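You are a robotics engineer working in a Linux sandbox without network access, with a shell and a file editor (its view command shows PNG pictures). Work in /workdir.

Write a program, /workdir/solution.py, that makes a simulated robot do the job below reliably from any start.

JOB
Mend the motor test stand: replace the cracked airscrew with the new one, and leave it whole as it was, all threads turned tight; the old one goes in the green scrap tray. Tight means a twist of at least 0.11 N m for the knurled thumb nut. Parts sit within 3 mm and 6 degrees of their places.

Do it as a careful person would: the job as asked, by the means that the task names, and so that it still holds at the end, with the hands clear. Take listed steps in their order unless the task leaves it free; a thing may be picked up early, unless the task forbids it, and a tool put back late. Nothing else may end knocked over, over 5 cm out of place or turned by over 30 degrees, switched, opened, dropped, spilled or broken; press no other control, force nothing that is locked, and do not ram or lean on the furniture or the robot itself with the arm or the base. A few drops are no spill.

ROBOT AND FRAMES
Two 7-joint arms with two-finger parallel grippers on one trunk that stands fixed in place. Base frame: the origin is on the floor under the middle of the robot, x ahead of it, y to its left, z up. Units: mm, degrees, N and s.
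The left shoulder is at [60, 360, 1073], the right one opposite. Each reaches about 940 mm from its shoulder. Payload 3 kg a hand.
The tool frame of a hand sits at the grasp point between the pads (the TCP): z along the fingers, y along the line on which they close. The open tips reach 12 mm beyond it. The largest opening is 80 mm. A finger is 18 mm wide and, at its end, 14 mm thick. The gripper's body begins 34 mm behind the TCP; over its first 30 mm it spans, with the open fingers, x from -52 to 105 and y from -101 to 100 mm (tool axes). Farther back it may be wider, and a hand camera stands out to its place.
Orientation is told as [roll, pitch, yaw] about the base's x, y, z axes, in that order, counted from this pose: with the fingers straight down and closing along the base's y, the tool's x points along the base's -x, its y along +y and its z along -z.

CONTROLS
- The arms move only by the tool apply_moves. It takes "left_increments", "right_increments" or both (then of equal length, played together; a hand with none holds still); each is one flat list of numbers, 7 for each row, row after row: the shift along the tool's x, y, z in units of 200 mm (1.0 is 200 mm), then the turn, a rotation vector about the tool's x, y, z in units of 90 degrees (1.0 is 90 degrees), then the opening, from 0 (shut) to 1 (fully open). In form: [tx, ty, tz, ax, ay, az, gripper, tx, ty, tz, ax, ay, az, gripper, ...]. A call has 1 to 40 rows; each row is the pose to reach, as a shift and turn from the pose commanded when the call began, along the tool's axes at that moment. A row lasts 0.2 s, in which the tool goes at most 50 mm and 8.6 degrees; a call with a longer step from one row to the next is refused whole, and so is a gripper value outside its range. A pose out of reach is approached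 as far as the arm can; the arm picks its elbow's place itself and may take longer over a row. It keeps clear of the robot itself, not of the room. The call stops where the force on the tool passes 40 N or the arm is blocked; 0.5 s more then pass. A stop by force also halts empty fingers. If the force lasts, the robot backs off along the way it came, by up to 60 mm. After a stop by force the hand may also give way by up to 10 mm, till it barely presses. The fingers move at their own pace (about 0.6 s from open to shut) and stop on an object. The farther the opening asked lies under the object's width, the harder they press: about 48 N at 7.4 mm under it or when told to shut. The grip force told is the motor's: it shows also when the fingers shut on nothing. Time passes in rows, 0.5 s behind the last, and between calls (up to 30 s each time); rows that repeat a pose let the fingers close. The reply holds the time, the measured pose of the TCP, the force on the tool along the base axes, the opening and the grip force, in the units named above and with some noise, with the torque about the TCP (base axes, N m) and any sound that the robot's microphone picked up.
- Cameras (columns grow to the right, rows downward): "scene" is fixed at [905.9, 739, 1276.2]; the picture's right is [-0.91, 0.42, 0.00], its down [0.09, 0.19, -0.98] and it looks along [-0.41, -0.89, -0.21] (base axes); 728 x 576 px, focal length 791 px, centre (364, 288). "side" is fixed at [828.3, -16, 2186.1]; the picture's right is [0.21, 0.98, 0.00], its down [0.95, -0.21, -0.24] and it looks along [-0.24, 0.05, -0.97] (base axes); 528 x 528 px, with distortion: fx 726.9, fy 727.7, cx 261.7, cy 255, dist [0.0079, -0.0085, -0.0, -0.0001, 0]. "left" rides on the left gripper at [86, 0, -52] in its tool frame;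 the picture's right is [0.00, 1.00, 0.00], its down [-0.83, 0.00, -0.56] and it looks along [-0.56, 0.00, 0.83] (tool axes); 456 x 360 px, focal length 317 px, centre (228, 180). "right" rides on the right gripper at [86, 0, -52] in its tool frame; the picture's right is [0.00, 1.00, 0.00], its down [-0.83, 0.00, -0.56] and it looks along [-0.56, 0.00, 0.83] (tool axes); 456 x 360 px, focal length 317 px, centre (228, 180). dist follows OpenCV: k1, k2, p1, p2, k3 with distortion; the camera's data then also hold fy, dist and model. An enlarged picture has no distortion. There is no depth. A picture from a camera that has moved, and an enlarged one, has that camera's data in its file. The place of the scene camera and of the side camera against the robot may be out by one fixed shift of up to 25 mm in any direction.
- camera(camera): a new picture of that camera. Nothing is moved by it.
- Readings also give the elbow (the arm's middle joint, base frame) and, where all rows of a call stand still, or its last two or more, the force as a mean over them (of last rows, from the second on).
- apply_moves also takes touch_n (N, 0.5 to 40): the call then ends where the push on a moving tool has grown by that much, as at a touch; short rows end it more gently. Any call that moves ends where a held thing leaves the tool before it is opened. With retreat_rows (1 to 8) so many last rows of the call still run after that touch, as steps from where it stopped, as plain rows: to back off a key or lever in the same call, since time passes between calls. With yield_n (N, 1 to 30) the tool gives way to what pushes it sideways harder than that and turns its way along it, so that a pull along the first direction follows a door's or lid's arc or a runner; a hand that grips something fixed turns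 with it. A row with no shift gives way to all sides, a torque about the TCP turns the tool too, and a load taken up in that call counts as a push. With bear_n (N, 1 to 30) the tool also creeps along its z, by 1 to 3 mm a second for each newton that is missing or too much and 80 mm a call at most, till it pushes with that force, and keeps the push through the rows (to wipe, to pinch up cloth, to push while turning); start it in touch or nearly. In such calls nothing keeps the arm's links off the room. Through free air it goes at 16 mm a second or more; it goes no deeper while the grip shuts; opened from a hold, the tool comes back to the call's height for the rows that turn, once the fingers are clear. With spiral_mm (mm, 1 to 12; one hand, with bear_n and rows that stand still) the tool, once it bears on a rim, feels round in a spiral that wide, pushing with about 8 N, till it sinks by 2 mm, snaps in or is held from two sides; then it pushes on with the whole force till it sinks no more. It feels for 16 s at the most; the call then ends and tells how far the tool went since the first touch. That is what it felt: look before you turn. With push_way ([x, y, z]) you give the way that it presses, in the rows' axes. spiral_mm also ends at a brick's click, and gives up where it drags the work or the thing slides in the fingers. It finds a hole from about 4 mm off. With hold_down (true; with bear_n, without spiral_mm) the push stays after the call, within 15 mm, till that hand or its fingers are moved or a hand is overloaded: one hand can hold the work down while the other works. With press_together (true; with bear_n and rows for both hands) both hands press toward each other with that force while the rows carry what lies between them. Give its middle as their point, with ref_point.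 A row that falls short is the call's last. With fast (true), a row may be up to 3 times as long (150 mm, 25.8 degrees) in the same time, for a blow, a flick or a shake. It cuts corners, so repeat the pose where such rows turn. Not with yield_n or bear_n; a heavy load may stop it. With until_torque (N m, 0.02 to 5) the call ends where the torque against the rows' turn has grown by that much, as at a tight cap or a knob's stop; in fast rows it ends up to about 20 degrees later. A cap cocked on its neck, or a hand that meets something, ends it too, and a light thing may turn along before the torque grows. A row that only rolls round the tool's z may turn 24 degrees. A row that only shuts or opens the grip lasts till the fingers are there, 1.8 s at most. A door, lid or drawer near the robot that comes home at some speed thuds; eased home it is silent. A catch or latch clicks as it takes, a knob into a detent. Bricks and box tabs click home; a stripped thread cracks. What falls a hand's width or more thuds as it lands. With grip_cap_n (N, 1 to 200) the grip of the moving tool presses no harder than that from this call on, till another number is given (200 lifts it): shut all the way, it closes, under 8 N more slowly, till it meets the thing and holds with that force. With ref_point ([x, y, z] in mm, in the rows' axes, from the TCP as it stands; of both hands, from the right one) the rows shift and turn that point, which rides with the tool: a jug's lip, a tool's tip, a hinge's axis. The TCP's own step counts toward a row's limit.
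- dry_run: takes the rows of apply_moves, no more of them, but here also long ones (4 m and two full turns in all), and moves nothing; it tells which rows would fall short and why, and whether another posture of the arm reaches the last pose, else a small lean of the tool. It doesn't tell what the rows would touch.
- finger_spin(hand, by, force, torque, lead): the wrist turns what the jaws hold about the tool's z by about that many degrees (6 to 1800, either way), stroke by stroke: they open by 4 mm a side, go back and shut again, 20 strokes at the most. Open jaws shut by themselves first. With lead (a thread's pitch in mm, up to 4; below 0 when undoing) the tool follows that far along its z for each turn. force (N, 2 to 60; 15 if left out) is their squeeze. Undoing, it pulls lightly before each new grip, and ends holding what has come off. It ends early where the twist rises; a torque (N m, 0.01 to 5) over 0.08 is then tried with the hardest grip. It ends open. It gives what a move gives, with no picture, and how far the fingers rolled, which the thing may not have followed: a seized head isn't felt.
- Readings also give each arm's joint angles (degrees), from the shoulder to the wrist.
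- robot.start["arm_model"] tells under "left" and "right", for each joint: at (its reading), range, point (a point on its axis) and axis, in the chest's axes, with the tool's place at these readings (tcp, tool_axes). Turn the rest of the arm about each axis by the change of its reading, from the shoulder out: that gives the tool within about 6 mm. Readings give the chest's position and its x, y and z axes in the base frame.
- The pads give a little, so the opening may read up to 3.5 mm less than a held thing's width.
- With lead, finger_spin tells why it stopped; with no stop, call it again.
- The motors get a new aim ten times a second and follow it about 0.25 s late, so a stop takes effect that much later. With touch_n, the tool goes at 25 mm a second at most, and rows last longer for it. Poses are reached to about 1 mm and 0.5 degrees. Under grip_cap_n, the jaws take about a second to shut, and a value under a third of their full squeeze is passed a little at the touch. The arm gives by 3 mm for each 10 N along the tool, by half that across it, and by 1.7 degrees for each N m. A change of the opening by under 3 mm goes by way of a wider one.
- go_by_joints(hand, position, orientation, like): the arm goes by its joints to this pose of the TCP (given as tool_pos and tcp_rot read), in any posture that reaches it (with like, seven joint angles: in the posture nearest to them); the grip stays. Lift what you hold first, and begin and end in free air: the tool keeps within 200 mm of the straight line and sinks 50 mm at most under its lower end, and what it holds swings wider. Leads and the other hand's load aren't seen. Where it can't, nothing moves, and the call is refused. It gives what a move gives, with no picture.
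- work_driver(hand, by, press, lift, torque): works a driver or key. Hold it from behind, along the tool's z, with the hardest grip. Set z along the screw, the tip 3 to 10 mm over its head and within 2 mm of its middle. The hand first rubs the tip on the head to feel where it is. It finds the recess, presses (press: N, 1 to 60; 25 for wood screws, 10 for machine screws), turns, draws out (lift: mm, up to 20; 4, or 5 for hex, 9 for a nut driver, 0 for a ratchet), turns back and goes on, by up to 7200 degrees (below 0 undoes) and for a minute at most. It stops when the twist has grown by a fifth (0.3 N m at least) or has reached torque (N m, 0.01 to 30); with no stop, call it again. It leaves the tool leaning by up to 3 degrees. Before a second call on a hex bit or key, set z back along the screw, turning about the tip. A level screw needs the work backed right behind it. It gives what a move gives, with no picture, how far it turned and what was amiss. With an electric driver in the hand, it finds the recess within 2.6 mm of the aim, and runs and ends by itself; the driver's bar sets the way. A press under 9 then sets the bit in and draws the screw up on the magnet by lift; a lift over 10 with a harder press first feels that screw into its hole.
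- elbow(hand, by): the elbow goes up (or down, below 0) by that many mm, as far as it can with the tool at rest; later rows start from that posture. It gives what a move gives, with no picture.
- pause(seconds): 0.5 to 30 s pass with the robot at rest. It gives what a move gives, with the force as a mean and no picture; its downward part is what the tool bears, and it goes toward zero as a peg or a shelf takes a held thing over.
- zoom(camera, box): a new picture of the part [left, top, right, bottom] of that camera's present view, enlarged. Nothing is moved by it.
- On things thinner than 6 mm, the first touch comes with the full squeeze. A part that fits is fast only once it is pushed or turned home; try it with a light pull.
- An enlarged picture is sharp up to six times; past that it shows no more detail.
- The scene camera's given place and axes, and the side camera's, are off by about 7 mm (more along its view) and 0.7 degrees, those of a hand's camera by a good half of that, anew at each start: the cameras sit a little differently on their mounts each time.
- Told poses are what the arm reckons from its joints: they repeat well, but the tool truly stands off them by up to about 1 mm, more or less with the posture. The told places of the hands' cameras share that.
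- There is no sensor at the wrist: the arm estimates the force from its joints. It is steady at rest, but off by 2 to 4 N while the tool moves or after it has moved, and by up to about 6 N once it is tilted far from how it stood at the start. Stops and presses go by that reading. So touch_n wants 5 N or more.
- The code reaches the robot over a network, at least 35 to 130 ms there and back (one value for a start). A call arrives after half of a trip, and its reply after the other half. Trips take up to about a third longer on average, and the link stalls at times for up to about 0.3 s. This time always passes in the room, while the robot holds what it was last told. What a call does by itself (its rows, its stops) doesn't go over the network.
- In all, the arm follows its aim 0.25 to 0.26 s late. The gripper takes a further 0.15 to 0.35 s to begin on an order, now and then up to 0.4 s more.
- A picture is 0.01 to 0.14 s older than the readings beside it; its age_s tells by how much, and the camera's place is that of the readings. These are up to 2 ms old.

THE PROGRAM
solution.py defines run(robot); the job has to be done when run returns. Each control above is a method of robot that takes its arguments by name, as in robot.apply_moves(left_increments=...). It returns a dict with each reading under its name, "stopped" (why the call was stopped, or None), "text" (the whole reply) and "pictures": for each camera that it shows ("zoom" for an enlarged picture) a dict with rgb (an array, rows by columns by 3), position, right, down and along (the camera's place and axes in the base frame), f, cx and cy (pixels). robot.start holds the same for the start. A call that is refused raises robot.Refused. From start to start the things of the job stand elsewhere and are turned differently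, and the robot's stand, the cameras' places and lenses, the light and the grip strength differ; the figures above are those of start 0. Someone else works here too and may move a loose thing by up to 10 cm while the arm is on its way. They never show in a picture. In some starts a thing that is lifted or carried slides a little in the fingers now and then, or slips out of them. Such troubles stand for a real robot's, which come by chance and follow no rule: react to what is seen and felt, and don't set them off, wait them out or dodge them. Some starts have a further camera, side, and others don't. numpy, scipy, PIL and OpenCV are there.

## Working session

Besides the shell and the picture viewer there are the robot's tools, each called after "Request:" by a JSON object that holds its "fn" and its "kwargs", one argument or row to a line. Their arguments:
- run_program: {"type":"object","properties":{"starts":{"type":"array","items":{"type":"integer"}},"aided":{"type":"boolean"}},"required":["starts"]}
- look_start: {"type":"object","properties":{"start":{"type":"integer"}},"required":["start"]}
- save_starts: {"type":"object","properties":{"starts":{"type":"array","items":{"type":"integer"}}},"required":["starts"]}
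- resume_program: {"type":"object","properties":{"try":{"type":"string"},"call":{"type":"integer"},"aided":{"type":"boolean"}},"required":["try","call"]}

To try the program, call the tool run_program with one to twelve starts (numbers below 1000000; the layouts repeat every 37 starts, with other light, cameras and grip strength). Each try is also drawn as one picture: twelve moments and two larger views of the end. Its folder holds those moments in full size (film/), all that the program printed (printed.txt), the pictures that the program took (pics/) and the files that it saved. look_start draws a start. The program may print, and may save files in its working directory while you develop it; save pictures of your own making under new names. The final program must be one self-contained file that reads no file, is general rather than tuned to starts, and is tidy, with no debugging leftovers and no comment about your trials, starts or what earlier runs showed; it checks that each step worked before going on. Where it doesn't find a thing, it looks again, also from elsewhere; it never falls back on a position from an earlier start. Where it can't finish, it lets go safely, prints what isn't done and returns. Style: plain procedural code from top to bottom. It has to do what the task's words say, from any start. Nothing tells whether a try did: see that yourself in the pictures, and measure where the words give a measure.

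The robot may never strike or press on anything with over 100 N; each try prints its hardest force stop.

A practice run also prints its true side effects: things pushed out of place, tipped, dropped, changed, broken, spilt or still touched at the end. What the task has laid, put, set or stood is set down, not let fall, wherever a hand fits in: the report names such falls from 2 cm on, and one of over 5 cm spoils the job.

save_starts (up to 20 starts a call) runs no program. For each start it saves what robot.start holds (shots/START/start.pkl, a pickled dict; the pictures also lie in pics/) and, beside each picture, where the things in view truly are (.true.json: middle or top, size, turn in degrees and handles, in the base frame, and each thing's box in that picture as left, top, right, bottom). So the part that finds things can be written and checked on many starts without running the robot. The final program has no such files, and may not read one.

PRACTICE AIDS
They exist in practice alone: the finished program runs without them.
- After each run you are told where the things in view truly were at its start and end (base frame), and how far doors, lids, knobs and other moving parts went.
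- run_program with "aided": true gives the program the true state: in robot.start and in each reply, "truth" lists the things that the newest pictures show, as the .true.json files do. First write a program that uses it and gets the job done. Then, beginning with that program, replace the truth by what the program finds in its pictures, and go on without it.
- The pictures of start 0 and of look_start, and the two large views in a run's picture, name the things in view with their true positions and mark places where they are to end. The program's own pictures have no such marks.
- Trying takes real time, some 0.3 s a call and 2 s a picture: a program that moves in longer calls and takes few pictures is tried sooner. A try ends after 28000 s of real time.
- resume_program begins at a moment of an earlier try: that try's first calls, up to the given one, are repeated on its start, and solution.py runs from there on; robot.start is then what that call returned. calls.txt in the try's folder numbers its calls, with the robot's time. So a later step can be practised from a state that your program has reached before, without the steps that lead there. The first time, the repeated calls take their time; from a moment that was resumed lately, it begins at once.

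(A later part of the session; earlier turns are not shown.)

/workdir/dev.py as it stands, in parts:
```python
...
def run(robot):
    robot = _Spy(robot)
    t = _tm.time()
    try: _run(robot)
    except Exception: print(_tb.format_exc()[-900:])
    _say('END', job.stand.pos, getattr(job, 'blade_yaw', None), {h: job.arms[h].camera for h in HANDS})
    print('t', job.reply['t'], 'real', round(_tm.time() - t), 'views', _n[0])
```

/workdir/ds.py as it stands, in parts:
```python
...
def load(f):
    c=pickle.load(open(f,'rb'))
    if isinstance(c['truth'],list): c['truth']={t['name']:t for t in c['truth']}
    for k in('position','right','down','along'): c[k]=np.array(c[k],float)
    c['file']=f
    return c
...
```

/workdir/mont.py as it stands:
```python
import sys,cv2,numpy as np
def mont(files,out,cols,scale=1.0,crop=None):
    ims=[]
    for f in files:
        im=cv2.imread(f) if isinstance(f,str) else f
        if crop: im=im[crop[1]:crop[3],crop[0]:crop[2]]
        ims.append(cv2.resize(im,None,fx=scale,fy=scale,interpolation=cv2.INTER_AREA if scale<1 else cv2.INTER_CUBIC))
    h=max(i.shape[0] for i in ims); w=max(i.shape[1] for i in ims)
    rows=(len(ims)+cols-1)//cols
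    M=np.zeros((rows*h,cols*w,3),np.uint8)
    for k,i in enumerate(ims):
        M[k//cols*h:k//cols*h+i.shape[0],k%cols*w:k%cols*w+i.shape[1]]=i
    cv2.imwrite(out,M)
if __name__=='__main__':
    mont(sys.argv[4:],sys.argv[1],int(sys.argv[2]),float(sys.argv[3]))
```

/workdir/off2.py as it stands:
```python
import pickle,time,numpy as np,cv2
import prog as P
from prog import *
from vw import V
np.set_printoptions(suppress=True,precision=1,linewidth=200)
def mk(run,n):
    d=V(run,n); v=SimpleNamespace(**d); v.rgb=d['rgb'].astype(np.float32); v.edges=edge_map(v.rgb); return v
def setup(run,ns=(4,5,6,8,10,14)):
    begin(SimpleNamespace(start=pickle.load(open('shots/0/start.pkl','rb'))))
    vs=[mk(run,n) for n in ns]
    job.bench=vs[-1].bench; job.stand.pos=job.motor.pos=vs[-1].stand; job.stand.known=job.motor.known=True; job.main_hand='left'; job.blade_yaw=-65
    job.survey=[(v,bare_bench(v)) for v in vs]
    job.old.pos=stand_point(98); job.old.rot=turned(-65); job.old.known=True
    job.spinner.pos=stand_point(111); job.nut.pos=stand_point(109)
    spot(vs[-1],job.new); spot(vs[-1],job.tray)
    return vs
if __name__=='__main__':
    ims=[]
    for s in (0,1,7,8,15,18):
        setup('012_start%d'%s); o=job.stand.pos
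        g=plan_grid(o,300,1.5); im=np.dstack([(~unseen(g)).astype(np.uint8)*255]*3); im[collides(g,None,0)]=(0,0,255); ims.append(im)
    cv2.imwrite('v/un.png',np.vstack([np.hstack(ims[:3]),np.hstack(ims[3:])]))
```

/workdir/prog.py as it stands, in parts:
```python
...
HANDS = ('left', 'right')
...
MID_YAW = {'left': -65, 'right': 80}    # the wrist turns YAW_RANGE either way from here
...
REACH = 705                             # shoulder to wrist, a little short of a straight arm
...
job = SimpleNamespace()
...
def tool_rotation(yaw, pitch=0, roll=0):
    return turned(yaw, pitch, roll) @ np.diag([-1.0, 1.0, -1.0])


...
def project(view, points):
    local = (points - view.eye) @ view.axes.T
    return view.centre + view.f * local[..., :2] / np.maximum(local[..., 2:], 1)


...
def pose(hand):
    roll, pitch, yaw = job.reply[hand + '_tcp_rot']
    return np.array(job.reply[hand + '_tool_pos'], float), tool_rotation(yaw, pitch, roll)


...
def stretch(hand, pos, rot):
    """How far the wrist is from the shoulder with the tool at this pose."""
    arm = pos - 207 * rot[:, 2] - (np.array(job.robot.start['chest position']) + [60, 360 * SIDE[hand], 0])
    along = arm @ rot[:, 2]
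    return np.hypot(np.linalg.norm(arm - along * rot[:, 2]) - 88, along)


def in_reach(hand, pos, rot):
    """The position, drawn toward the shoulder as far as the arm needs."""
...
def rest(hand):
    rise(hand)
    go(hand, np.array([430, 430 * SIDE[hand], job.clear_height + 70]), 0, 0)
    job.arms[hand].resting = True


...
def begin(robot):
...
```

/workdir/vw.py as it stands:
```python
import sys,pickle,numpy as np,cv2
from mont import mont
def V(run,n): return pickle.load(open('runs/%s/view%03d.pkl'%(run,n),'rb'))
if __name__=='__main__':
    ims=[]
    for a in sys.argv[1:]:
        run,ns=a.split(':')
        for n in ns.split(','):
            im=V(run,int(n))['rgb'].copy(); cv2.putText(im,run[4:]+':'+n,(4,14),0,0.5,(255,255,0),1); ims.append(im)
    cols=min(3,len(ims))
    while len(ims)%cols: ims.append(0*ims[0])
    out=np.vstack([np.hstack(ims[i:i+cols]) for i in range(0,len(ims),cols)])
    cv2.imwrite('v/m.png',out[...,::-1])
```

```bash
cd /workdir; python3 vw.py 014_start14:3,6,7 014_start13:14 014_start25:15 014_start19:14; grep -n "" runs/014_start30/log.txt | tail -12 | cut -c1-250
```

```text
188:     l 377.9 [639.8, 194.6, 932.3] [-0.1, -0.1, -95.1] F [-0.8, 0.2, 0.1] o 34.1 g 0.0   
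189:   view 24 left
190:  < fit_part view24 thumb nut [640.  194.9 867.4] R(0.0,1.00) 6 10 -> ([642.3 192.3 870.2],R(0.0,1.00),0.05)
191:  < confirm view24 thumb nut -> False @[640.  194.9 867.4] R(0.0,1.00)
192:  < fit_part view24 thumb nut [659.7  54.4 979.4] R(0.0,1.00) 6 25 -> ([659.7  54.4 979.4],R(0.0,1.00),0.00)
193:  < fit_part view24 thumb nut [594.6 157.2 867.4] R(0.0,1.00) 6 25 -> ([594.6 157.3 867.4],R(0.0,1.00),0.50)
194:  < colour_share view24 thumb nut [594.6 157.3 867.4] R(0.0,1.00) -> 0.90451914 @[640.  194.9 867.4] R(0.0,1.00)
195:  < spot view24 thumb nut -> True @[594.6 157.3 867.4] R(0.0,1.00)
196:  < pick -> False @[594.6 157.3 867.4] R(0.0,1.00)
197:     l 387.3 [639.5, 194.0, 1017.8] [-0.1, -0.1, -95.0] F [0.5, -0.3, -0.5] o 34.1 g 0.1   
198:     l 390.7 [429.7, 429.6, 1088.6] [0.1, -0.2, 0.2] F [0.2, -1.7, -0.5] o 34.1 g 0.1   
199:END [659.7  54.4 867.4] 115.07692289352416 {'left': array([ 83.4,   0.1, -42.2]), 'right': array([ 90.2,   0.4, -47. ])}
```

View /workdir/v/m.png

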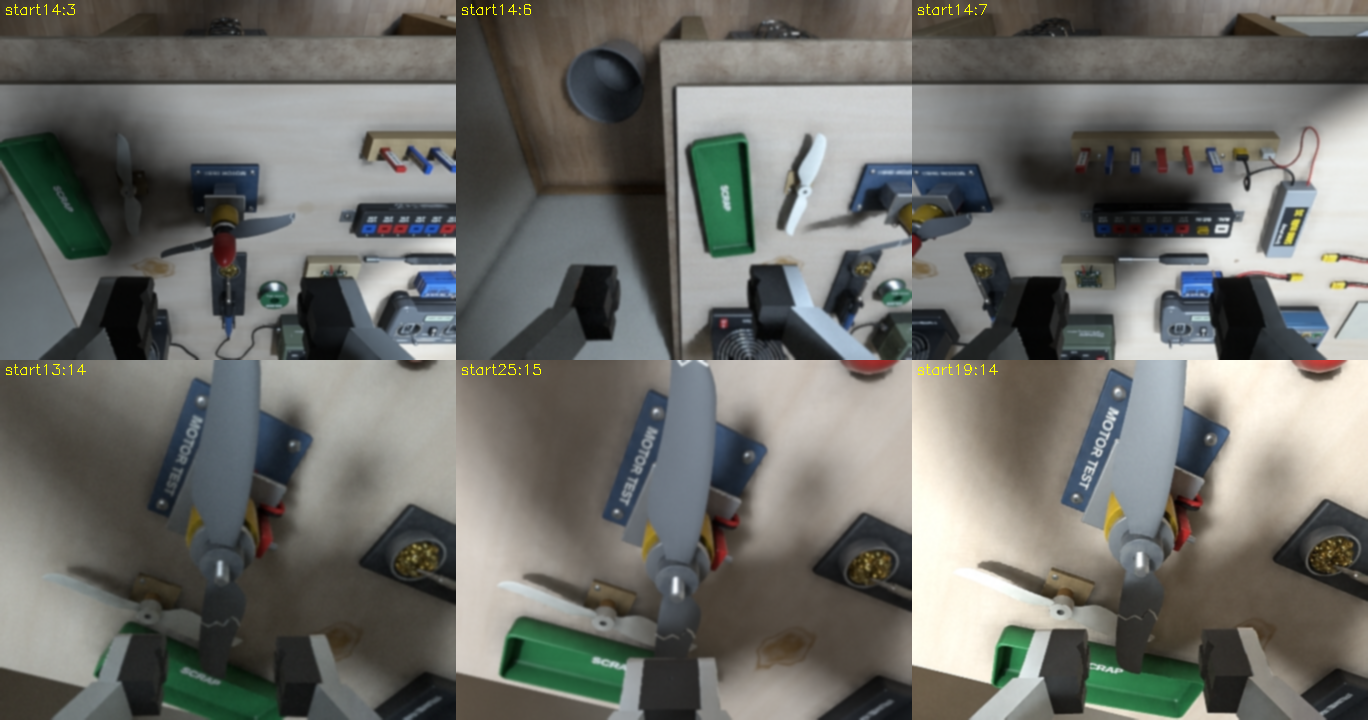

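```bash
cd /workdir; for s in 25 26; do echo == $s; grep -A24 ">> take_off_nut" runs/014_start$s/log.txt | cut -c1-260 | head -34 | tail -20; done; echo == 22; grep -v "fit_part\|colour_share" runs/014_start22/log.txt | grep -n -B3 -A3 "left the tool" | cut -c1-260
```

```text
== 25
     l 184.4 [760.0, 104.3, 992.9] [0.2, 0.1, 86.6] F [0.9, 0.0, 0.0] o 32.9 g 0.1   
     l 260.0 [760.0, 104.8, 994.9] [-0.2, -0.1, 86.9] F [0.5, 0.5, 0.6] o 29.8 g 0.0 {'hand': 'left', 'by': -1080, 'force': 15, 'torque': 0.4, 'lead': -1.0} ['fingers rolled: -900.0', 'strokes: 6'] 
     l 261.5 [760.0, 104.8, 994.9] [-0.2, -0.1, 86.9] F [0.7, 0.1, 0.7] o 32.9 g 0.1   
     l 279.5 [760.3, 104.3, 1000.5] [-0.1, -0.1, 86.9] F [0.9, -1.6, 1.1] o 18.9 g 12.2 {'hand': 'left', 'by': -1080, 'force': 15, 'torque': 0.4, 'lead': -1.0} ['fingers rolled: -180.0', 'strokes: 2', 'stopped: it has come off its thread and is still held'] 
     l 281.5 [760.0, 104.6, 1026.6] [-0.2, -0.1, 86.9] F [1.1, -0.7, 0.3] o 18.6 g 36.9 {'grip_cap_n': 40}  [([760.0, 105.0, 1022.0], 51.0, 0)]
>> set_down left [750.1 244.6 867.7] -95.00
     l 286.8 [751.7, 216.8, 1019.3] [-0.1, -0.1, -58.1] F [1.6, 0.2, 0.7] o 18.6 g 37.5   [([752.0, 217.0, 1015.0], -94.0, 0)]
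     l 290.5 [750.6, 244.8, 1019.4] [-0.1, 0.0, -95.1] F [0.9, -2.4, 0.9] o 0.0 g 32.6   
>> take_off_nut
     l 293.9 [651.7, 245.1, 1087.7] [0.2, -0.1, -0.1] F [0.7, -0.2, 1.5] o 0.0 g 31.8   
   view 14 left
  < fit_part view14 thumb nut [760.1 104.6 979.7] R(0.0,1.00) 6 25 -> ([746.6 124.3 992.4],R(0.0,1.00),0.23)
  < fit_part view14 thumb nut [752.  225.4 867.7] R(0.0,1.00) 6 25 -> ([751.  225.9 867.7],R(0.0,1.00),0.55)
  < colour_share view14 thumb nut [751.  225.9 867.7] R(0.0,1.00) -> 0.99677104 @[750.6 244.8 867.7] R(0.0,1.00)
  < fit_part view14 thumb nut [842.6 492.  867.7] R(0.0,1.00) 6 25 -> ([815.3 466.3 890.1],R(0.0,1.00),0.29)
  < fit_part view14 thumb nut [935.1 -12.5 867.7] R(0.0,1.00) 6 25 -> ([963.5 -25.7 844.6],R(0.0,1.00),0.21)
  < fit_part view14 thumb nut [944.2  99.4 867.7] R(0.0,1.00) 6 25 -> ([900.4 117.  897.6],R(0.0,1.00),0.14)
  < spot view14 thumb nut -> True @[751.  225.9 867.7] R(0.0,1.00)
  < take_off_nut -> True
>> scrap_old_airscrew
== 26
     l 184.6 [660.2, 155.1, 994.5] [0.2, 0.0, 86.2] F [-0.4, 0.0, -1.8] o 32.8 g 0.1   
     l 259.4 [660.4, 155.1, 997.4] [0.2, -0.5, 87.0] F [-0.5, -0.8, -0.8] o 30.8 g 0.0 {'hand': 'left', 'by': -1080, 'force': 15, 'torque': 0.4, 'lead': -1.0} ['fingers rolled: -900.0', 'strokes: 6'] 
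     l 261.1 [660.7, 154.5, 997.5] [-0.1, 0.1, 86.9] F [1.1, -0.7, 0.1] o 32.8 g 0.0   
     l 279.1 [660.6, 155.8, 1003.0] [-0.3, 0.0, 87.0] F [-0.9, -0.1, -1.4] o 18.8 g 14.5 {'hand': 'left', 'by': -1080, 'force': 15, 'torque': 0.4, 'lead': -1.0} ['fingers rolled: -180.0', 'strokes: 2', 'stopped: it has come off its thread and is still held'] 
     l 281.1 [660.4, 156.0, 1028.9] [0.1, -0.1, 87.0] F [-0.4, 0.4, -1.8] o 18.2 g 44.4 {'grip_cap_n': 40}  [([660.0, 155.0, 1022.0], 51.0, 0)]
>> set_down left [650.5 304.9 867.9] -80.00
     l 286.4 [651.2, 285.2, 1020.0] [-0.2, -0.1, -57.7] F [0.6, -1.1, -1.3] o 18.2 g 44.6   [([651.0, 286.0, 1013.0], -94.0, 0)]
     l 287.8 [650.7, 304.9, 1018.8] [0.3, 0.1, -80.3] F [0.2, -0.3, -1.1] o 18.2 g 44.0   [([650.0, 306.0, 1012.0], -117.0, 0)]
     l 291.9 [650.0, 304.9, 917.2] [-0.3, -0.1, -80.2] F [0.4, -0.4, -1.2] o 0.0 g 37.6   
>> take_off_nut
     l 293.9 [649.5, 305.3, 1018.5] [-0.3, -0.1, -80.2] F [1.0, -0.9, -0.6] o 0.0 g 38.0   
     l 296.9 [550.4, 303.8, 1087.9] [0.2, -0.2, 0.2] F [1.3, -0.8, -1.9] o 0.0 g 37.6   
   view 14 left
  < fit_part view14 thumb nut [660.5 154.9 979.9] R(0.0,1.00) 6 25 -> ([639.2 175.5 996.4],R(0.0,1.00),0.19)
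  < fit_part view14 thumb nut [651.2 307.  867.9] R(0.0,1.00) 6 25 -> ([652.8 307.4 864.9],R(0.0,1.00),0.59)
  < colour_share view14 thumb nut [652.8 307.4 864.9] R(0.0,1.00) -> 0.99872065 @[650.  304.9 867.9] R(0.0,1.00)
  < fit_part view14 thumb nut [743.4 548.1 867.9] R(0.0,1.00) 6 25 -> ([716.5 521.8 890.2],R(0.0,1.00),0.30)
  < fit_part view14 thumb nut [834.3  45.1 867.9] R(0.0,1.00) 6 25 -> ([839.9  44.3 859.4],R(0.0,1.00),0.23)
  < fit_part view14 thumb nut [843.  155.  867.9] R(0.0,1.00) 6 25 -> ([803.2 170.5 896.1],R(0.0,1.00),0.16)
  < spot view14 thumb nut -> True @[652.8 307.4 864.9] R(0.0,1.00)
== 22
```

```bash
cd /workdir; grep -v "fit_part\|colour_share" runs/014_start22/log.txt | awk '/>> take_off_spinner/{p=1} p' | cut -c1-200 | sed -e 's/F \[[^]]*\]//' | grep -n "" | awk 'NR<=24 || (NR>=150 && NR<=260)' | cut -c1-190 | head -140
```

```text
1:>> take_off_spinner
2:>> fetch spinner ([820.2 225.  867.7],R(0.0,1.00))
3:>> pick spinner {'cost': 0.04, 'hand': 'left', 'pitch': 0.0, 'pick_yaw': -65.0, 'put_yaw': -110.0}
4:     r 42.9 [431.0, -430.4, 1119.1] [0.1, 0.0, -0.1]  o 44.0 g 0.1   
5:     l 46.7 [760.9, 105.6, 1048.1] [-0.2, 0.1, -64.7]  o 44.0 g 0.0   
6:     l 47.7 [760.8, 106.0, 1043.9] [-0.2, 0.1, -65.2]  o 44.0 g 0.1   
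7:   view 12 left
8:  < confirm view12 spinner -> True @[760.2 104.8 978.7] R(0.0,1.00)
9:     l 49.9 [760.3, 105.5, 1043.9] [0.2, 0.4, -65.2]  o 45.0 g 0.0   
10:     l 51.1 [760.3, 104.7, 1021.8] [0.1, -0.3, -65.2]  o 45.0 g 0.1   
11:     l 53.2 [760.1, 105.0, 992.9] [-0.2, 0.2, -64.7]  o 45.0 g 0.0 {'touch_n': 10}  
12:     l 55.4 [760.2, 105.0, 992.9] [-0.3, 0.2, -64.6]  o 27.0 g 38.1 {'grip_cap_n': 40}  
13:     l 57.5 [760.0, 104.9, 1018.4] [0.0, -0.2, -65.1]  o 27.0 g 37.6 {'grip_cap_n': 40} ['heard: pop'] [([760.0, 105.0, 1023.0], -91.0, 0)]
14:  < pick -> True @[760.2 104.8 978.7] R(0.0,1.00)
15:  < fetch -> {'cost': 0.04, 'hand': 'left', 'pitch': 0.0, 'pick_yaw': -65.0, 'put_yaw': -110.0} @[760.2 104.8 978.7] R(0.0,1.00)
16:>> set_down left [820.2 225.  867.7] -110.00
17:     l 59.5 [819.9, 225.1, 1018.9] [0.1, 0.1, -109.7]  o 27.0 g 37.5   [([820.0, 225.0, 1023.0], -135.0, 0)]
18:     l 61.4 [820.7, 225.0, 917.7] [0.1, 0.1, -110.2]  o 27.0 g 37.4   [([821.0, 225.0, 922.0], -136.0, 0)]
19:     l 65.5 [820.1, 224.8, 891.1] [0.0, -0.2, -110.2]  o 0.0 g 14.1 {'touch_n': 6}  
20:>> take_off_spinner
21:     l 67.7 [819.8, 224.9, 1018.8] [0.0, -0.2, -110.2]  o 0.0 g 13.9   
22:     l 71.6 [721.5, 224.2, 1087.5] [0.4, -0.3, 0.3]  o 0.0 g 14.4   
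23:   view 13 left
24:  < spot view13 spinner -> False @[820.1 224.8 867.7] R(0.0,1.00)
150:  < pick -> True @[655.8  44.  867.7] R(-104.9,1.00)
151:  < fetch -> {'cost': 3.62, 'hand': 'right', 'pitch': 0.0, 'pick_yaw': 74.75, 'put_yaw': 171.66} @[655.8  44.  867.7] R(-104.9,1.00)
152:     r 527.6 [656.1, 44.0, 1019.2] [0.0, 0.1, 75.1]  o 18.0 g 37.8   [([656.0, 45.0, 1011.0], -102.0, 0)]
153:     r 531.0 [787.2, -124.9, 1018.5] [0.1, 0.1, 171.4]  o 18.0 g 37.2   [([787.0, -125.0, 1010.0], -5.0, 0)]
154:     r 532.7 [786.4, -125.5, 936.9] [0.1, 0.1, 171.9]  o 18.0 g 37.1   [([786.0, -125.0, 929.0], -5.0, 0)]
155:   view 31 right
156:  < confirm_tray view31 -> True
157:>> set_down right [ 787.7 -124.2  871.7] 171.78
158:     r 533.9 [787.4, -124.5, 921.0] [-0.2, -0.3, 171.9]  o 18.0 g 37.3   [([787.0, -124.0, 913.0], -5.0, 0)]
159:   view 32 right
160:  < held_airscrew right -> ([ 0.3  0.1 -0. ],3.18)
161:     r 535.2 [788.0, -124.3, 914.9] [0.0, 0.2, 168.7]  o 18.0 g 37.7   [([787.0, -124.0, 907.0], -8.0, 0)]
162:     r 537.0 [787.7, -124.0, 895.1] [0.0, 0.1, 168.7]  o 18.0 g 37.3 {'touch_n': 6}  [([787.0, -124.0, 887.0], -8.0, 0)]
163:     r 539.2 [787.8, -124.2, 885.5] [-0.1, 0.0, 168.5]  o 18.0 g 37.2 {'touch_n': 5} ["stopped in row 8 (right hand): the force on the tool changed by as much as was asked; the comman
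164:     r 541.1 [787.6, -124.0, 885.5] [-0.1, 0.0, 168.5]  o 26.0 g 0.0   
165:     r 542.7 [787.8, -124.5, 937.2] [-0.1, 0.0, 168.5]  o 26.0 g 0.0   
166:  < set_down -> True
167:   view 33 right
168:  < confirm view33 cracked airscrew -> True @[ 787.6 -123.5  871.3] R(171.8,1.00)
169:  < confirm_tray view33 -> True
170:  < scrap_old_airscrew -> True
171:>> fit_new_airscrew
172:>> fetch new airscrew ([760.2 105.  965.7],R(114.9,1.00))
173:>> pick new airscrew {'cost': 1.29, 'hand': 'left', 'pitch': -8.0, 'pick_yaw': 0.0, 'put_yaw': -65.14}
174:     r 544.9 [788.4, -124.5, 1018.5] [0.4, -0.2, 168.5]  o 26.0 g 0.0   
175:     r 549.8 [476.6, -390.4, 1078.8] [0.4, -0.1, 22.2]  o 26.0 g 0.0   
176:     r 551.2 [430.3, -430.2, 1088.7] [-0.2, -0.4, -0.3]  o 26.0 g 0.1   
177:     l 555.5 [747.6, -32.4, 1018.4] [0.0, -7.6, 0.0]  o 34.0 g 0.1   
178:     l 556.9 [747.5, -31.4, 953.2] [-0.2, -8.1, 0.1]  o 34.0 g 0.0   
179:   view 34 left
180:  < confirm view34 new airscrew -> True @[749.4 -30.1 885. ] R(-0.2,1.00)
181:     l 558.6 [747.2, -31.9, 953.0] [0.0, -8.3, 0.1]  o 36.0 g 0.0   
182:     l 559.9 [749.6, -29.7, 928.9] [0.0, -8.3, -0.4]  o 36.0 g 0.0   
183:     l 561.9 [749.6, -30.1, 899.9] [-0.1, -7.6, -0.4]  o 36.0 g 0.1 {'touch_n': 10}  
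184:     l 564.1 [749.3, -30.1, 899.8] [-0.1, -7.7, -0.3]  o 18.0 g 37.4 {'grip_cap_n': 40}  
185:     l 566.2 [749.3, -30.2, 925.4] [0.3, -7.9, 0.1]  o 18.0 g 37.3 {'grip_cap_n': 40}  [([750.0, -30.0, 916.0], 1.0, 0)]
186:  < pick -> True @[749.4 -30.1 885. ] R(-0.2,1.00)
187:  < fetch -> {'cost': 1.29, 'hand': 'left', 'pitch': -8.0, 'pick_yaw': 0.0, 'put_yaw': -65.14} @[749.4 -30.1 885. ] R(-0.2,1.00)
188:>> slide_on left new airscrew -65.14 10
189:     l 568.0 [749.1, -29.5, 1019.0] [-0.4, -8.1, -0.3]  o 18.0 g 37.4   [([750.0, -30.0, 1010.0], 0.0, 1)]
190:     l 570.7 [760.3, 105.0, 1019.2] [0.1, -7.6, -65.0]  o 18.0 g 37.6   [([760.0, 104.0, 1010.0], -65.0, 0)]
191:   view 35 left
192:  < held_airscrew left -> ([ 0.  -0.1 -0.7],0.18)
193:     l 572.0 [760.1, 104.9, 1018.1] [0.0, -8.3, -65.4]  o 18.0 g 37.9   [([760.0, 104.0, 1009.0], -65.0, 1)]
194:   view 36 left
195:  < held_airscrew left -> ([ 0.3 -0.7 -0.9],0.29)
196:     l 573.4 [760.0, 105.0, 1015.0] [0.0, -8.3, -65.5]  o 18.0 g 37.7   [([760.0, 104.0, 1006.0], -65.0, 1)]
197:     l 574.4 [759.9, 106.5, 1015.5] [0.1, -7.6, -65.5]  o 18.0 g 37.3   [([760.0, 106.0, 1006.0], -65.0, 0)]
198:     l 575.5 [760.4, 105.6, 1013.9] [0.0, -8.0, -65.1]  o 18.0 g 37.2   [([760.0, 105.0, 1005.0], -65.0, 0)]
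199:     l 580.1 [759.8, 105.6, 980.6] [0.0, -8.0, -65.1]  o 18.0 g 38.2 {'touch_n': 6} ["stopped in row 20 (left hand): the force on the tool changed by as much as was asked; the command
200:     l 584.9 [759.1, 105.6, 980.7] [0.6, -8.5, -65.1]  o 18.0 g 37.9 {'bear_n': 10, 'spiral_mm': 3.5, 'push_way': [0.13917310096006544, 0.0, 0.9902680687415701]} ['the left tool went 
201:  < slide_on -> True @[749.4 -30.1 885. ] R(-0.2,1.00)
202:   view 37 left
203:  < held_airscrew left -> ([ 0.3 -0.6 -0.9],0.40)
204:     l 587.0 [759.2, 105.6, 980.7] [0.6, -8.5, -65.1]  o 34.0 g 0.1   
205:     l 588.7 [758.5, 106.2, 1030.8] [0.0, -8.0, -65.4]  o 34.0 g 0.1   
206:     l 589.7 [760.3, 104.8, 1031.2] [0.0, -8.0, -65.4]  o 34.0 g 0.2   
207:   view 38 left
208:  < is_seated left new airscrew -> True @[759.6 104.7 965.8] R(115.1,1.00)
209:  < fit_new_airscrew -> True
210:>> fit_nut
211:>> fetch thumb nut ([760.2 105.  976.7],R(0.0,1.00))
212:>> pick thumb nut {'cost': 0.04, 'hand': 'left', 'pitch': 0.0, 'pick_yaw': -110.0, 'put_yaw': -65.0}
213:     l 592.2 [821.1, 225.5, 1018.6] [0.0, 0.1, -110.0]  o 34.0 g 0.2   
214:     l 593.9 [820.1, 224.1, 932.6] [-0.1, 0.0, -109.9]  o 34.0 g 0.0   
215:   view 39 left
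216:  < confirm view39 thumb nut -> True @[821.2 226.2 867.7] R(0.0,1.00)
217:     l 595.5 [820.2, 224.6, 933.0] [0.0, -0.3, -109.9]  o 37.0 g 0.1   
218:     l 596.8 [821.2, 226.5, 910.8] [0.1, 0.2, -109.9]  o 37.0 g 0.1   
219:     l 598.8 [821.5, 226.4, 881.3] [0.1, 0.2, -109.9]  o 37.0 g 0.2 {'touch_n': 10}  
220:     l 601.1 [821.4, 226.3, 881.1] [0.0, -0.3, -109.9]  o 19.2 g 37.9 {'grip_cap_n': 40}  
221:     l 603.1 [821.2, 226.0, 907.0] [0.0, 0.2, -110.3]  o 19.2 g 37.5 {'grip_cap_n': 40}  [([821.0, 225.0, 901.0], 12.0, 1)]
222:  < pick -> True @[821.2 226.2 867.7] R(0.0,1.00)
223:  < fetch -> {'cost': 0.04, 'hand': 'left', 'pitch': 0.0, 'pick_yaw': -110.0, 'put_yaw': -65.0} @[821.2 226.2 867.7] R(0.0,1.00)
224:>> slide_on left thumb nut -65.00 8
225:     l 606.8 [821.2, 226.1, 1015.2] [0.1, 0.2, -109.8]  o 0.0 g 36.7   
226:>> fit_nut
227:     l 607.9 [821.2, 225.9, 1018.8] [0.1, 0.2, -109.8]  o 0.0 g 36.7   
228:     l 611.7 [722.6, 226.3, 1088.1] [-0.1, 0.0, -0.2]  o 0.0 g 36.7   
229:   view 40 left
230:  < spot view40 thumb nut -> True @[816.7 221.7 864.2] R(0.0,1.00)
231:>> fetch thumb nut ([760.2 105.  976.7],R(0.0,1.00))
232:>> pick thumb nut {'cost': 0.04, 'hand': 'left', 'pitch': 0.0, 'pick_yaw': -110.0, 'put_yaw': -65.0}
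233:     l 615.9 [816.6, 221.6, 1017.7] [-0.2, -0.2, -109.9]  o 0.0 g 36.9   
234:     l 617.5 [816.7, 222.2, 929.6] [0.2, 0.2, -109.8]  o 0.0 g 37.2   
235:   view 41 left
236:  < confirm view41 thumb nut -> True @[815.1 223.2 867.7] R(0.0,1.00)
237:  < pick -> False @[815.1 223.2 867.7] R(0.0,1.00)
238:>> pick thumb nut {'cost': 0.04, 'hand': 'left', 'pitch': 0.0, 'pick_yaw': -110.0, 'put_yaw': -65.0}
239:     l 618.9 [814.4, 223.0, 933.1] [-0.1, -0.1, -110.3]  o 0.0 g 36.9   
240:   view 42 left
241:  < confirm view42 thumb nut -> True @[814.8 223.1 867.7] R(0.0,1.00)
242:     l 621.0 [815.6, 222.9, 933.3] [-0.1, -0.1, -110.3]  o 37.0 g 0.1   
243:     l 622.2 [814.5, 223.9, 910.8] [-0.1, 0.0, -109.8]  o 37.0 g 0.1   
244:     l 624.3 [815.0, 222.7, 880.9] [-0.1, 0.0, -110.3]  o 37.0 g 0.1 {'touch_n': 10}  
245:     l 626.3 [815.0, 222.8, 880.7] [-0.1, 0.0, -110.3]  o 18.5 g 37.9 {'grip_cap_n': 40}  
246:     l 628.4 [814.4, 222.8, 907.1] [0.2, -0.1, -110.0]  o 18.5 g 37.6 {'grip_cap_n': 40}  [([814.0, 222.0, 901.0], -2.0, 0)]
247:  < pick -> True @[814.8 223.1 867.7] R(0.0,1.00)
248:  < fetch -> {'cost': 0.04, 'hand': 'left', 'pitch': 0.0, 'pick_yaw': -110.0, 'put_yaw': -65.0} @[814.8 223.1 867.7] R(0.0,1.00)
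249:>> slide_on left thumb nut -65.00 8
250:     l 630.4 [814.4, 222.5, 1019.1] [-0.1, 0.1, -110.0]  o 18.5 g 38.3   [([814.0, 222.0, 1013.0], -2.0, 0)]
251:     l 632.7 [760.9, 105.1, 1018.2] [0.2, 0.1, -65.3]  o 18.5 g 37.8   [([761.0, 105.0, 1013.0], 42.0, 0)]
252:     l 633.7 [760.6, 104.5, 1014.6] [-0.2, -0.2, -64.7]  o 18.5 g 38.7   [([761.0, 104.0, 1009.0], 43.0, 0)]
253:     l 634.8 [759.6, 105.4, 1015.2] [0.2, 0.1, -64.7]  o 18.5 g 38.2   [([760.0, 105.0, 1009.0], 43.0, 0)]
254:     l 635.8 [760.2, 104.9, 1014.2] [0.2, 0.1, -65.2]  o 18.5 g 38.3   [([760.0, 104.0, 1008.0], 42.0, 0)]
255:     l 638.7 [760.1, 105.3, 996.3] [-0.2, -0.2, -65.2]  o 18.5 g 38.6 {'touch_n': 6} ["stopped in row 11 (left hand): the force on the tool changed by as much as was asked; the comma
256:     l 642.5 [760.1, 105.3, 996.2] [0.1, -0.5, -65.2]  o 18.5 g 38.5 {'bear_n': 8, 'spiral_mm': 3.5, 'push_way': [0.0034906514152237326, 0.003490630148980776, 0.9999878153526975]} ['
257:  < slide_on -> True @[814.8 223.1 867.7] R(0.0,1.00)
258:     l 644.0 [760.1, 105.3, 996.2] [0.1, -0.5, -65.2]  o 18.5 g 37.8 {'grip_cap_n': 200}  [([760.0, 105.0, 990.0], 42.0, 0)]
259:     l 706.2 [759.8, 105.3, 993.7] [0.3, -0.8, -66.2]  o 29.8 g 0.0 {'hand': 'left', 'by': 900, 'force': 15, 'torque': 0.2, 'lead': 1.0} ['fingers rolled: 900.0', 'strokes: 7'] 
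260:     l 707.7 [760.8, 104.8, 992.8] [-0.2, -0.1, -66.2]  o 32.8 g 0.1   
```

```bash
cd /workdir; for s in 2 3 4 5 6 9 12 16 20 23 27 35; do echo "== $s"; grep " row " runs/013_start$s/printed.txt | sed -e 's/array//; s/  */ /g' | cut -c1-120; done; python3 - <<'E'
from vw import V
d=V('013_start2',17); print([t for t in d['truth'] if 'spinner' in t['name'] or 'nut' in t['name']])
E
```

```text
== 2
spinner row 4 at [ 0 0 151] -> (([ 0, 0, 131]), -90.0, 'tilt', 0) v 13 17
spinner row 3 at [ 1 0 151] -> (([ 0, 0, 131]), -91.0, 'tilt', 0) v 19 23
spinner row 7 at [ 34 68 151] -> (([116, 11, 12]), 161.0, 'tilt', 105) v 25 29
thumb n row 13 at [ 24 49 155] -> (([22, 45, 17]), -28.0, 'tilt', 0) v 31 35
cracked row 17 at [ 33 -221 152] -> (([ 35, -231, 9]), -4.0, 'tilt', 0) v 37 41
new air row 17 at [ -1 -15 151] -> (([-35, -84, 5]), -24.0, 'tilt', 180) v 43 47
== 3
spinner row 19 at [ 60 120 50] -> (([ 69, 115, 18]), -135.0, 'tilt', 0) v 13 17
thumb n row 15 at [ 28 56 156] -> (([22, 46, 17]), -30.0, 'tilt', 0) v 19 23
== 4
spinner row 3 at [ 0 0 151] -> (([ 0, 0, 131]), -90.0, 'tilt', 0) v 13 17
spinner row 11 at [ 60 120 151] -> (([46, 95, 18]), -124.0, 'tilt', 0) v 19 23
thumb n row 3 at [ 0 2 159] -> (([ 0, 0, 122]), 32.0, 'tilt', 0) v 25 29
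thumb n row 22 at [ 45 92 153] -> (([18, 65, 10]), 180.0, 'tilt', 90) v 31 35
cracked row 14 at [ 85 -204 151] -> (([ 78, -114, 5]), -35.0, 'tilt', 180) v 37 41
new air row 19 at [ 0 0 151] -> None v 43 47
== 5
spinner row 18 at [ 50 110 49] -> (([ 49, 111, 18]), -153.0, 'tilt', 0) v 13 17
thumb n row 10 at [ 13 28 159] -> (([242, 53, 10]), -154.0, 'tilt', 90) v 19 23
== 6
spinner row 12 at [ 60 120 151] -> (([ 55, 112, 18]), -133.0, 'tilt', 0) v 13 17
thumb n row 27 at [ 44 89 153] -> (([41, 91, 7]), -103.0, 'tilt', 0) v 19 23
cracked row 5 at [ -1 0 138] -> (([ 0, 0, 103]), -66.0, 'tilt', 0) v 25 29
cracked row 8 at [ 0 1 151] -> (([ 0, 0, 103]), -66.0, 'tilt', 0) v 31 35
cracked row 7 at [ -1 0 151] -> (([ 0, -1, 103]), -66.0, 'tilt', 0) v 37 41
== 9
spinner row 13 at [ 60 120 151] -> (([ 66, 134, 18]), -138.0, 'tilt', 0) v 13 17
thumb n row 19 at [ 35 72 154] -> (([29, 62, 7]), -47.0, 'tilt', 0) v 19 23
cracked row 4 at [ 0 0 138] -> (([ 0, 1, 103]), -64.0, 'tilt', 0) v 25 29
cracked row 17 at [ 14 -154 151] -> (([ 42, -117, 14]), -123.0, 'tilt', 10) v 31 35
== 12
spinner row 15 at [ 60 119 49] -> (([ 60, 120, 19]), -135.0, 'tilt', 0) v 13 17
thumb n row 14 at [ 25 51 156] -> (([23, 39, 18]), -20.0, 'tilt', 0) v 19 23
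cracked row 3 at [ 0 2 137] -> (([ 0, 0, 104]), -65.0, 'tilt', 0) v 25 29
cracked row 3 at [ 0 1 137] -> (([ 0, 0, 104]), -65.0, 'tilt', 0) v 31 35
cracked row 21 at [ -49 -221 151] -> (([ 45, -542, -858]), -37.0, 'tilt', 0) v 37 41
new air row 23 at [ 0 0 151] -> (([31, 36, 34]), -26.0, 'tilt', 90) v 45 49
== 16
spinner row 14 at [ 50 110 151] -> (([ 52, 114, 19]), -153.0, 'tilt', 0) v 13 17
thumb n row 7 at [ 7 15 158] -> (([-29, 171, 11]), 180.0, 'tilt', 90) v 19 23
cracked row 23 at [ -14 -231 150] -> (([ -14, -219, 10]), -174.0, 'tilt', 0) v 25 29
new air row 22 at [ 0 0 151] -> (([ 0, 0, 104]), -73.0, 'tilt', 0) v 31 35
== 20
spinner row 18 at [ 61 110 50] -> (([ 79, 129, 18]), -23.0, 'tilt', 0) v 13 17
thumb n row 17 at [ 33 62 155] -> (([ 27, 144, 10]), 3.0, 'tilt', 90) v 19 23
cracked row 21 at [ -14 -226 69] -> (([ -14, -226, 9]), 3.0, 'tilt', 0) v 25 29
new air row 7 at [ -10 -135 132] -> (([ -10, -137, 22]), -12.0, 'tilt', 0) v 32 36
== 23
spinner row 15 at [ 60 120 70] -> (([201, 125, 13]), -35.0, 'tilt', 119) v 13 17
thumb n row 3 at [ 0 0 159] -> (([ 0, 0, 123]), 42.0, 'tilt', 0) v 19 23
thumb n row 26 at [ 48 96 155] -> (([50, 97, 8]), -37.0, 'tilt', 0) v 25 29
cracked row 12 at [ -9 -115 151] -> (([-49, -76, 7]), -8.0, 'tilt', 4) v 31 35
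== 27
spinner row 10 at [ 40 85 150] -> (([ 52, 149, 13]), 12.0, 'tilt', 105) v 13 17
thumb n row 21 at [ 32 71 154] -> (([29, 63, 8]), -73.0, 'tilt', 0) v 19 23
cracked row 16 at [ -16 -139 151] -> (([-37, -84, 6]), -176.0, 'tilt', 0) v 25 29
new air row 18 at [ -2 -13 151] -> (([-37, -70, 7]), -27.0, 'tilt', 177) v 31 35
== 35
spinner row 8 at [ 49 100 151] -> (([ 45, 109, 12]), 104.0, 'tilt', 107) v 13 17
thumb n row 28 at [ 56 112 152] -> (([70, 89, 7]), 34.0, 'tilt', 0) v 19 23
cracked row 3 at [ -1 1 137] -> (([ 0, 0, 103]), -65.0, 'tilt', 0) v 25 29
cracked row 21 at [ -25 -252 151] -> (([ -18, -233, 26]), 139.0, 'tilt', 14) v 31 35
new air row 23 at [ 0 0 151] -> (([ 0, 0, 103]), -64.0, 'tilt', 0) v 39 43
[{'name': 'spinner', 'centre': [710.0, 55.0, 999.0], 'size': [28.0, 27.0, 37.0], 'yaw': -90.0, 'tilt': 0, 'foot_top_z': [980.0, 1017.0]}]
```

```bash
cd /workdir; cat > crop.py <<'E'
import sys
from off2 import *
def crop(run,n,name,half=28,zoom=6):
    v=mk(run,n); t=next((t for t in v.truth or [] if name in t['name']),None)
    if t is None: return np.zeros((2*half*zoom,2*half*zoom,3),np.uint8)
    px=project(v,np.array(t['centre'],float))
    im=cv2.getRectSubPix(v.rgb,(2*half,2*half),tuple(map(float,px)))
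    im=cv2.resize(im,None,fx=zoom,fy=zoom,interpolation=cv2.INTER_CUBIC); im=(im*min(2.5,230/np.percentile(im,98))).clip(0,255).astype(np.uint8)
    cv2.putText(im,'%s:%d'%(run[4:],n),(4,14),0,0.5,(255,255,0),1); return im
if __name__=='__main__':
    ims=[crop('013_start%d'%s,n,'nut') for s,n in [(4,34),(4,35),(5,22),(5,23),(16,22),(16,23),(20,22),(20,23)]]
    ims+=[crop('014_start17',n,'nut') for n in (13,22,23,24)]
    cv2.imwrite('v/m.png',np.vstack([np.hstack(ims[i:i+4]) for i in range(0,12,4)])[...,::-1])
E
python3 crop.py
```

```text
(no output)
```

View /workdir/v/m.png

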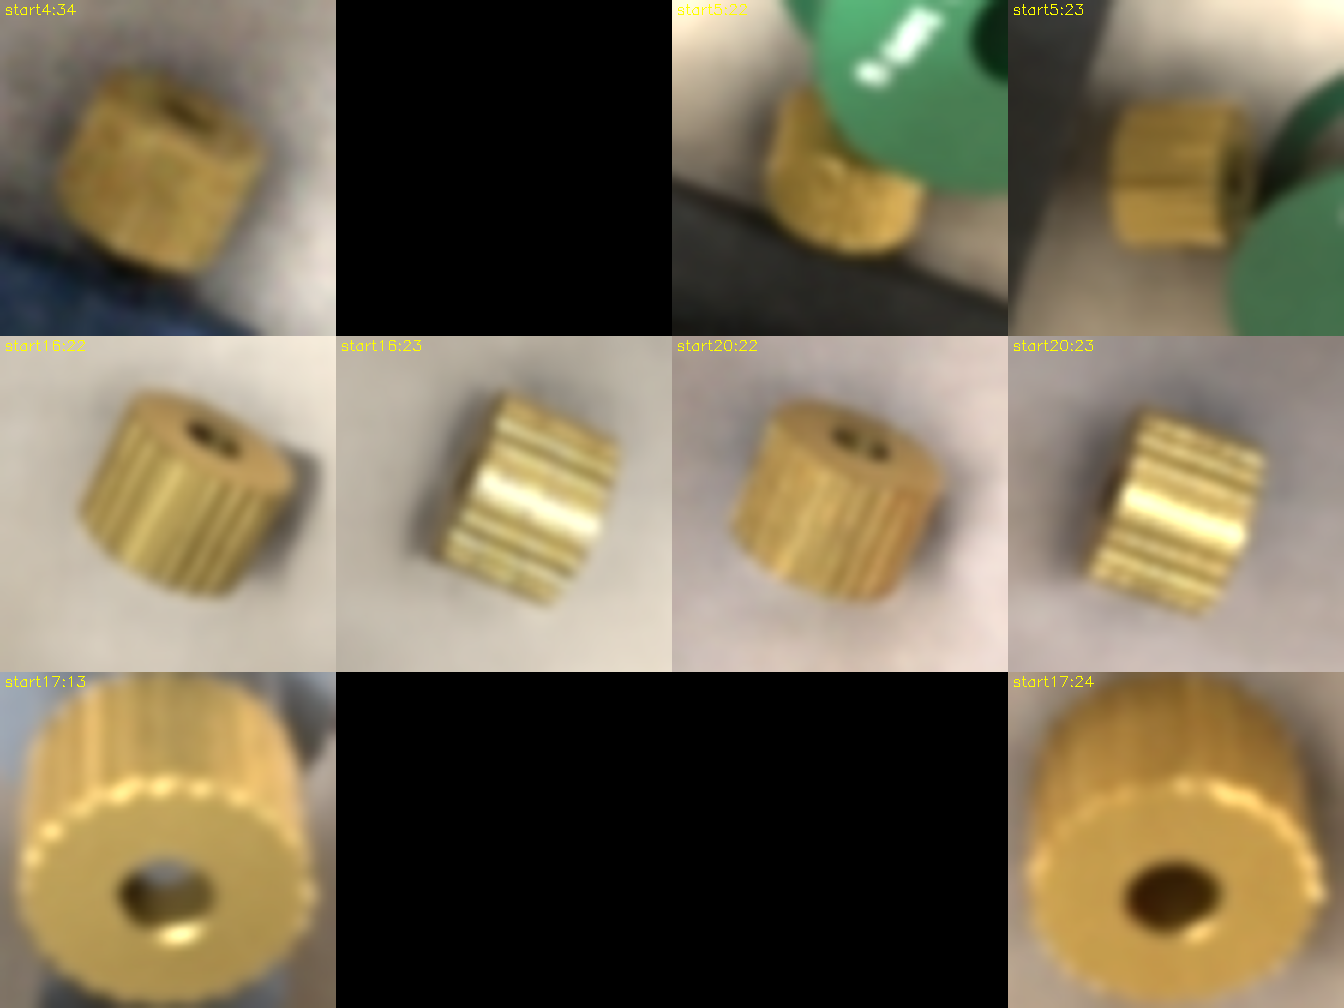

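```bash
cd /workdir; cat > dry.py <<'E'

def run(robot):
    import pickle
    begin(robot); job.clear_height=1040
    rest('left'); rest('right')
    k=int(abs(robot.start['left_tool_pos'][0])*10)%1
    out=[]
    for hand in HANDS:
        start,rot=pose(hand)
        for X,Y in ((610,205),(710,55),(760,105)):
            for z,pitch in ((992,-50),(992,-68),(992,68),(885,40),(885,-22)):
                line=''
                for yaw in MID_YAW[hand]+np.arange(-160,161,20):
                    tgt=np.array([X,Y,z],float); top=np.array([X,Y,1080.])
                    ms=[]
                    for s in np.linspace(0,1,13)[1:]:
                        R=tool_rotation(s*yaw,s*pitch); p=start+s*(top-start)
                        if s<1: p=in_reach(hand,p,R)
                        ms.append((p,R))
                    ms.append((tgt,R))
                    rows=[float(v) for p,R in ms for v in (*((p-start)@rot/200),*(Rotation.from_matrix(rot.T@R).as_rotvec(True)/90),1)]
                    st=stretch(hand,top,R)
                    if st>REACH+25: line+=' '; continue
                    try: t=robot.dry_run(**{hand+'_increments':rows})['text']
                    except robot.Refused as e: t='REF '+str(e)
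                    out.append((hand,X,Y,z,pitch,yaw,st,t))
    pickle.dump(out,open('dry.pkl','wb')); print(len(out)); print(out[3][-1][:600]); print(out[50][-1][:600])
E
cat prog.py dry.py > solution.py
```

```text
(no output)
```

Request:
{"fn": "run_program", "kwargs": {
  "starts": [0],
  "aided": true
}}

```text
start 0: the program ran to its end; ended at 26 s after 313 calls; force stops 0; side effects: none; picture: runs/015_start0/film.png
truly, at the start (base frame, mm): new airscrew middle [600.0, 20.0, 890.0], turned 0.0 degrees; spinner middle [610.0, 155.0, 998.0], turned -90.0 degrees; cracked airscrew middle [610.0, 155.0, 971.0], turned -65.0 degrees; green scrap tray top [697.0, -78.0, 872.0], turned -90.0 degrees; scrap tray middle [697.0, -78.0, 880.0], turned -90.0 degrees; speed controller board middle [790.0, 340.0, 882.0], turned -90.0 degrees; brass wool ball middle [770.0, 160.0, 888.0], turned -90.0 degrees
truly, at the end (base frame, mm): new airscrew middle [600.0, 20.0, 890.0], turned 0.0 degrees; spinner middle [610.0, 155.0, 998.0], turned -90.0 degrees; cracked airscrew middle [610.0, 155.0, 971.0], turned -65.0 degrees; green scrap tray top [697.0, -78.0, 872.0], turned -90.0 degrees; field pack middle [665.0, 655.0, 882.0], turned 180.0 degrees; nut driver middle [755.0, 470.0, 877.0], turned 180.0 degrees; speed controller board middle [790.0, 340.0, 882.0], turned -90.0 degrees
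311
every row is in reach
every row is in reach
```

```bash
cd /workdir; python3 - <<'E'
import pickle,collections
out=pickle.load(open('runs/015_start0/dry.pkl','rb'))
T=collections.OrderedDict()
for h,X,Y,z,p,yaw,st,t in out:
    T.setdefault((h,X,Y,z,p),[]).append('%d%s%s'%(yaw,'' if t.startswith('every') else 'X', '*' if st>705 else ''))
for k,v in T.items(): print(k,' '.join(v))
n=0
for o in out:
    if not o[-1].startswith('every') and o[-2]<700:
        n+=1
        if n%6==0: print(o[:6],round(o[6]),o[-1][:260].replace('\n',' '))
E
```

```text
('left', 610, 205, 992, -50) -225X -205X -185X -165 -145 -125 -105 -85 -65 -45 -25 -5 15 35 55 75 95
('left', 610, 205, 992, -68) -225X* -165* -145 -125 -105 -85 -65 -45 -25 -5 15 35 55 75 95
('left', 610, 205, 992, 68) -225 -205 -185 -165 -145 -125 -105 -85 -65 -45* 15* 35 55 75 95
('left', 610, 205, 885, 40) -225X -205X -185X -165 -145 -125 -105 -85 -65 -45 -25 -5 15 35 55 75 95
('left', 610, 205, 885, -22) -225X -205X -185X -165 -145 -125 -105 -85 -65 -45 -25 -5 15 35 55 75 95
('left', 710, 55, 992, -50) -125 -105 -85 -65 -45 -25 -5 15 35 55 75
('left', 710, 55, 992, -68) -125 -105 -85 -65 -45 -25 -5 15 35 55 75
('left', 710, 55, 992, 68) -225 -205 -185 -165 -145 -125 -105 55 75 95
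('left', 710, 55, 885, 40) -225X -205X -185X -165 -145 -125 -105 55 75 95
('left', 710, 55, 885, -22) -145* -125 -105 -85 -65 -45 -25 -5 15 35 55 75 95*
('left', 760, 105, 992, -50) -105 -85 -65 -45 -25 -5 15 35 55 75*
('left', 760, 105, 992, -68) -105 -85 -65 -45 -25 -5 15 35 55 75*
('left', 760, 105, 992, 68) -225 -205 -185 -165 -145 -125 -105* 75 95
('left', 760, 105, 885, 40) -225X -205X -185X -165 -145 -125 -105 55X* 75 95
('left', 760, 105, 885, -22) -125* -105 -85 -65 -45 -25 -5 15 35 55 75 95X*
('right', 610, 205, 992, -50) -40X* -20 0 20 40 60 80 100 120
('right', 610, 205, 992, -68) -40X* -20 0 20 40 60 80 100 120
('right', 610, 205, 992, 68) -80 -60 140X* 160 180X 200X 220X 240X
('right', 610, 205, 885, 40) -80 -60 140X* 160 180X 200X 220X 240X
('right', 610, 205, 885, -22) -40X* -20 0 20 40 60 80 100 120*
('right', 710, 55, 992, -50) -60X* -40 -20 0 20 40 60 80 100 120*
('right', 710, 55, 992, -68) -60X* -40 -20 0 20 40 60 80 100 120*
('right', 710, 55, 992, 68) -80 -60* 120X* 140 160 180X 200 220X 240X
('right', 710, 55, 885, 40) -80 -60* 120* 140 160 180X 200X 220X 240X
('right', 710, 55, 885, -22) -60* -40 -20 0 20 40 60 80 100 120*
('right', 760, 105, 992, -50) -20 0 20 40 60 80 100*
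('right', 760, 105, 992, -68) -40X* -20 0 20 40 60 80 100
('right', 760, 105, 992, 68) -80 140X* 160 180X 200X 220X 240X
('right', 760, 105, 885, 40) -80X* 160 180X 200X 220X 240X
('right', 760, 105, 885, -22) 0* 20 40 60* 80X*
('left', 610, 205, 885, -22, np.int64(-205)) 612 left hand would fall short: row 11, 12, 13 (row 11: joint 2, 7 at its end (1 is at the shoulder); short by 2.0 mm and 17.0 degrees; another posture of the arm reaches the last pose)
('left', 760, 105, 885, 40, np.int64(-205)) 556 left hand would fall short: row 11, 12, 13 (row 11: joint 7 at its end (1 is at the shoulder); short by 3.0 mm and 25.0 degrees; another posture of the arm reaches the last pose)
('right', 610, 205, 885, 40, np.int64(180)) 635 right hand would fall short: row 12, 13 (row 12: the arm is stretched; short by 44.0 mm and 263.0 degrees; another posture of the arm reaches the last pose)
('right', 710, 55, 992, 68, np.int64(240)) 553 right hand would fall short: row 9, 10 (row 9: joint 7 at its end (1 is at the shoulder); short by 4.0 mm and 26.0 degrees; another posture of the arm reaches the last pose)
('right', 760, 105, 992, 68, np.int64(200)) 616 right hand would fall short: row 11 (row 11: the arm is stretched; short by 40.0 mm and 254.0 degrees; another posture of the arm reaches the last pose)
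('right', 760, 105, 885, 40, np.int64(240)) 661 right hand would fall short: row 9, 10, 11, 12 (row 9: joint 7 at its end (1 is at the shoulder); short by 7.0 mm and 47.0 degrees; another posture of the arm reaches the last pose)
```

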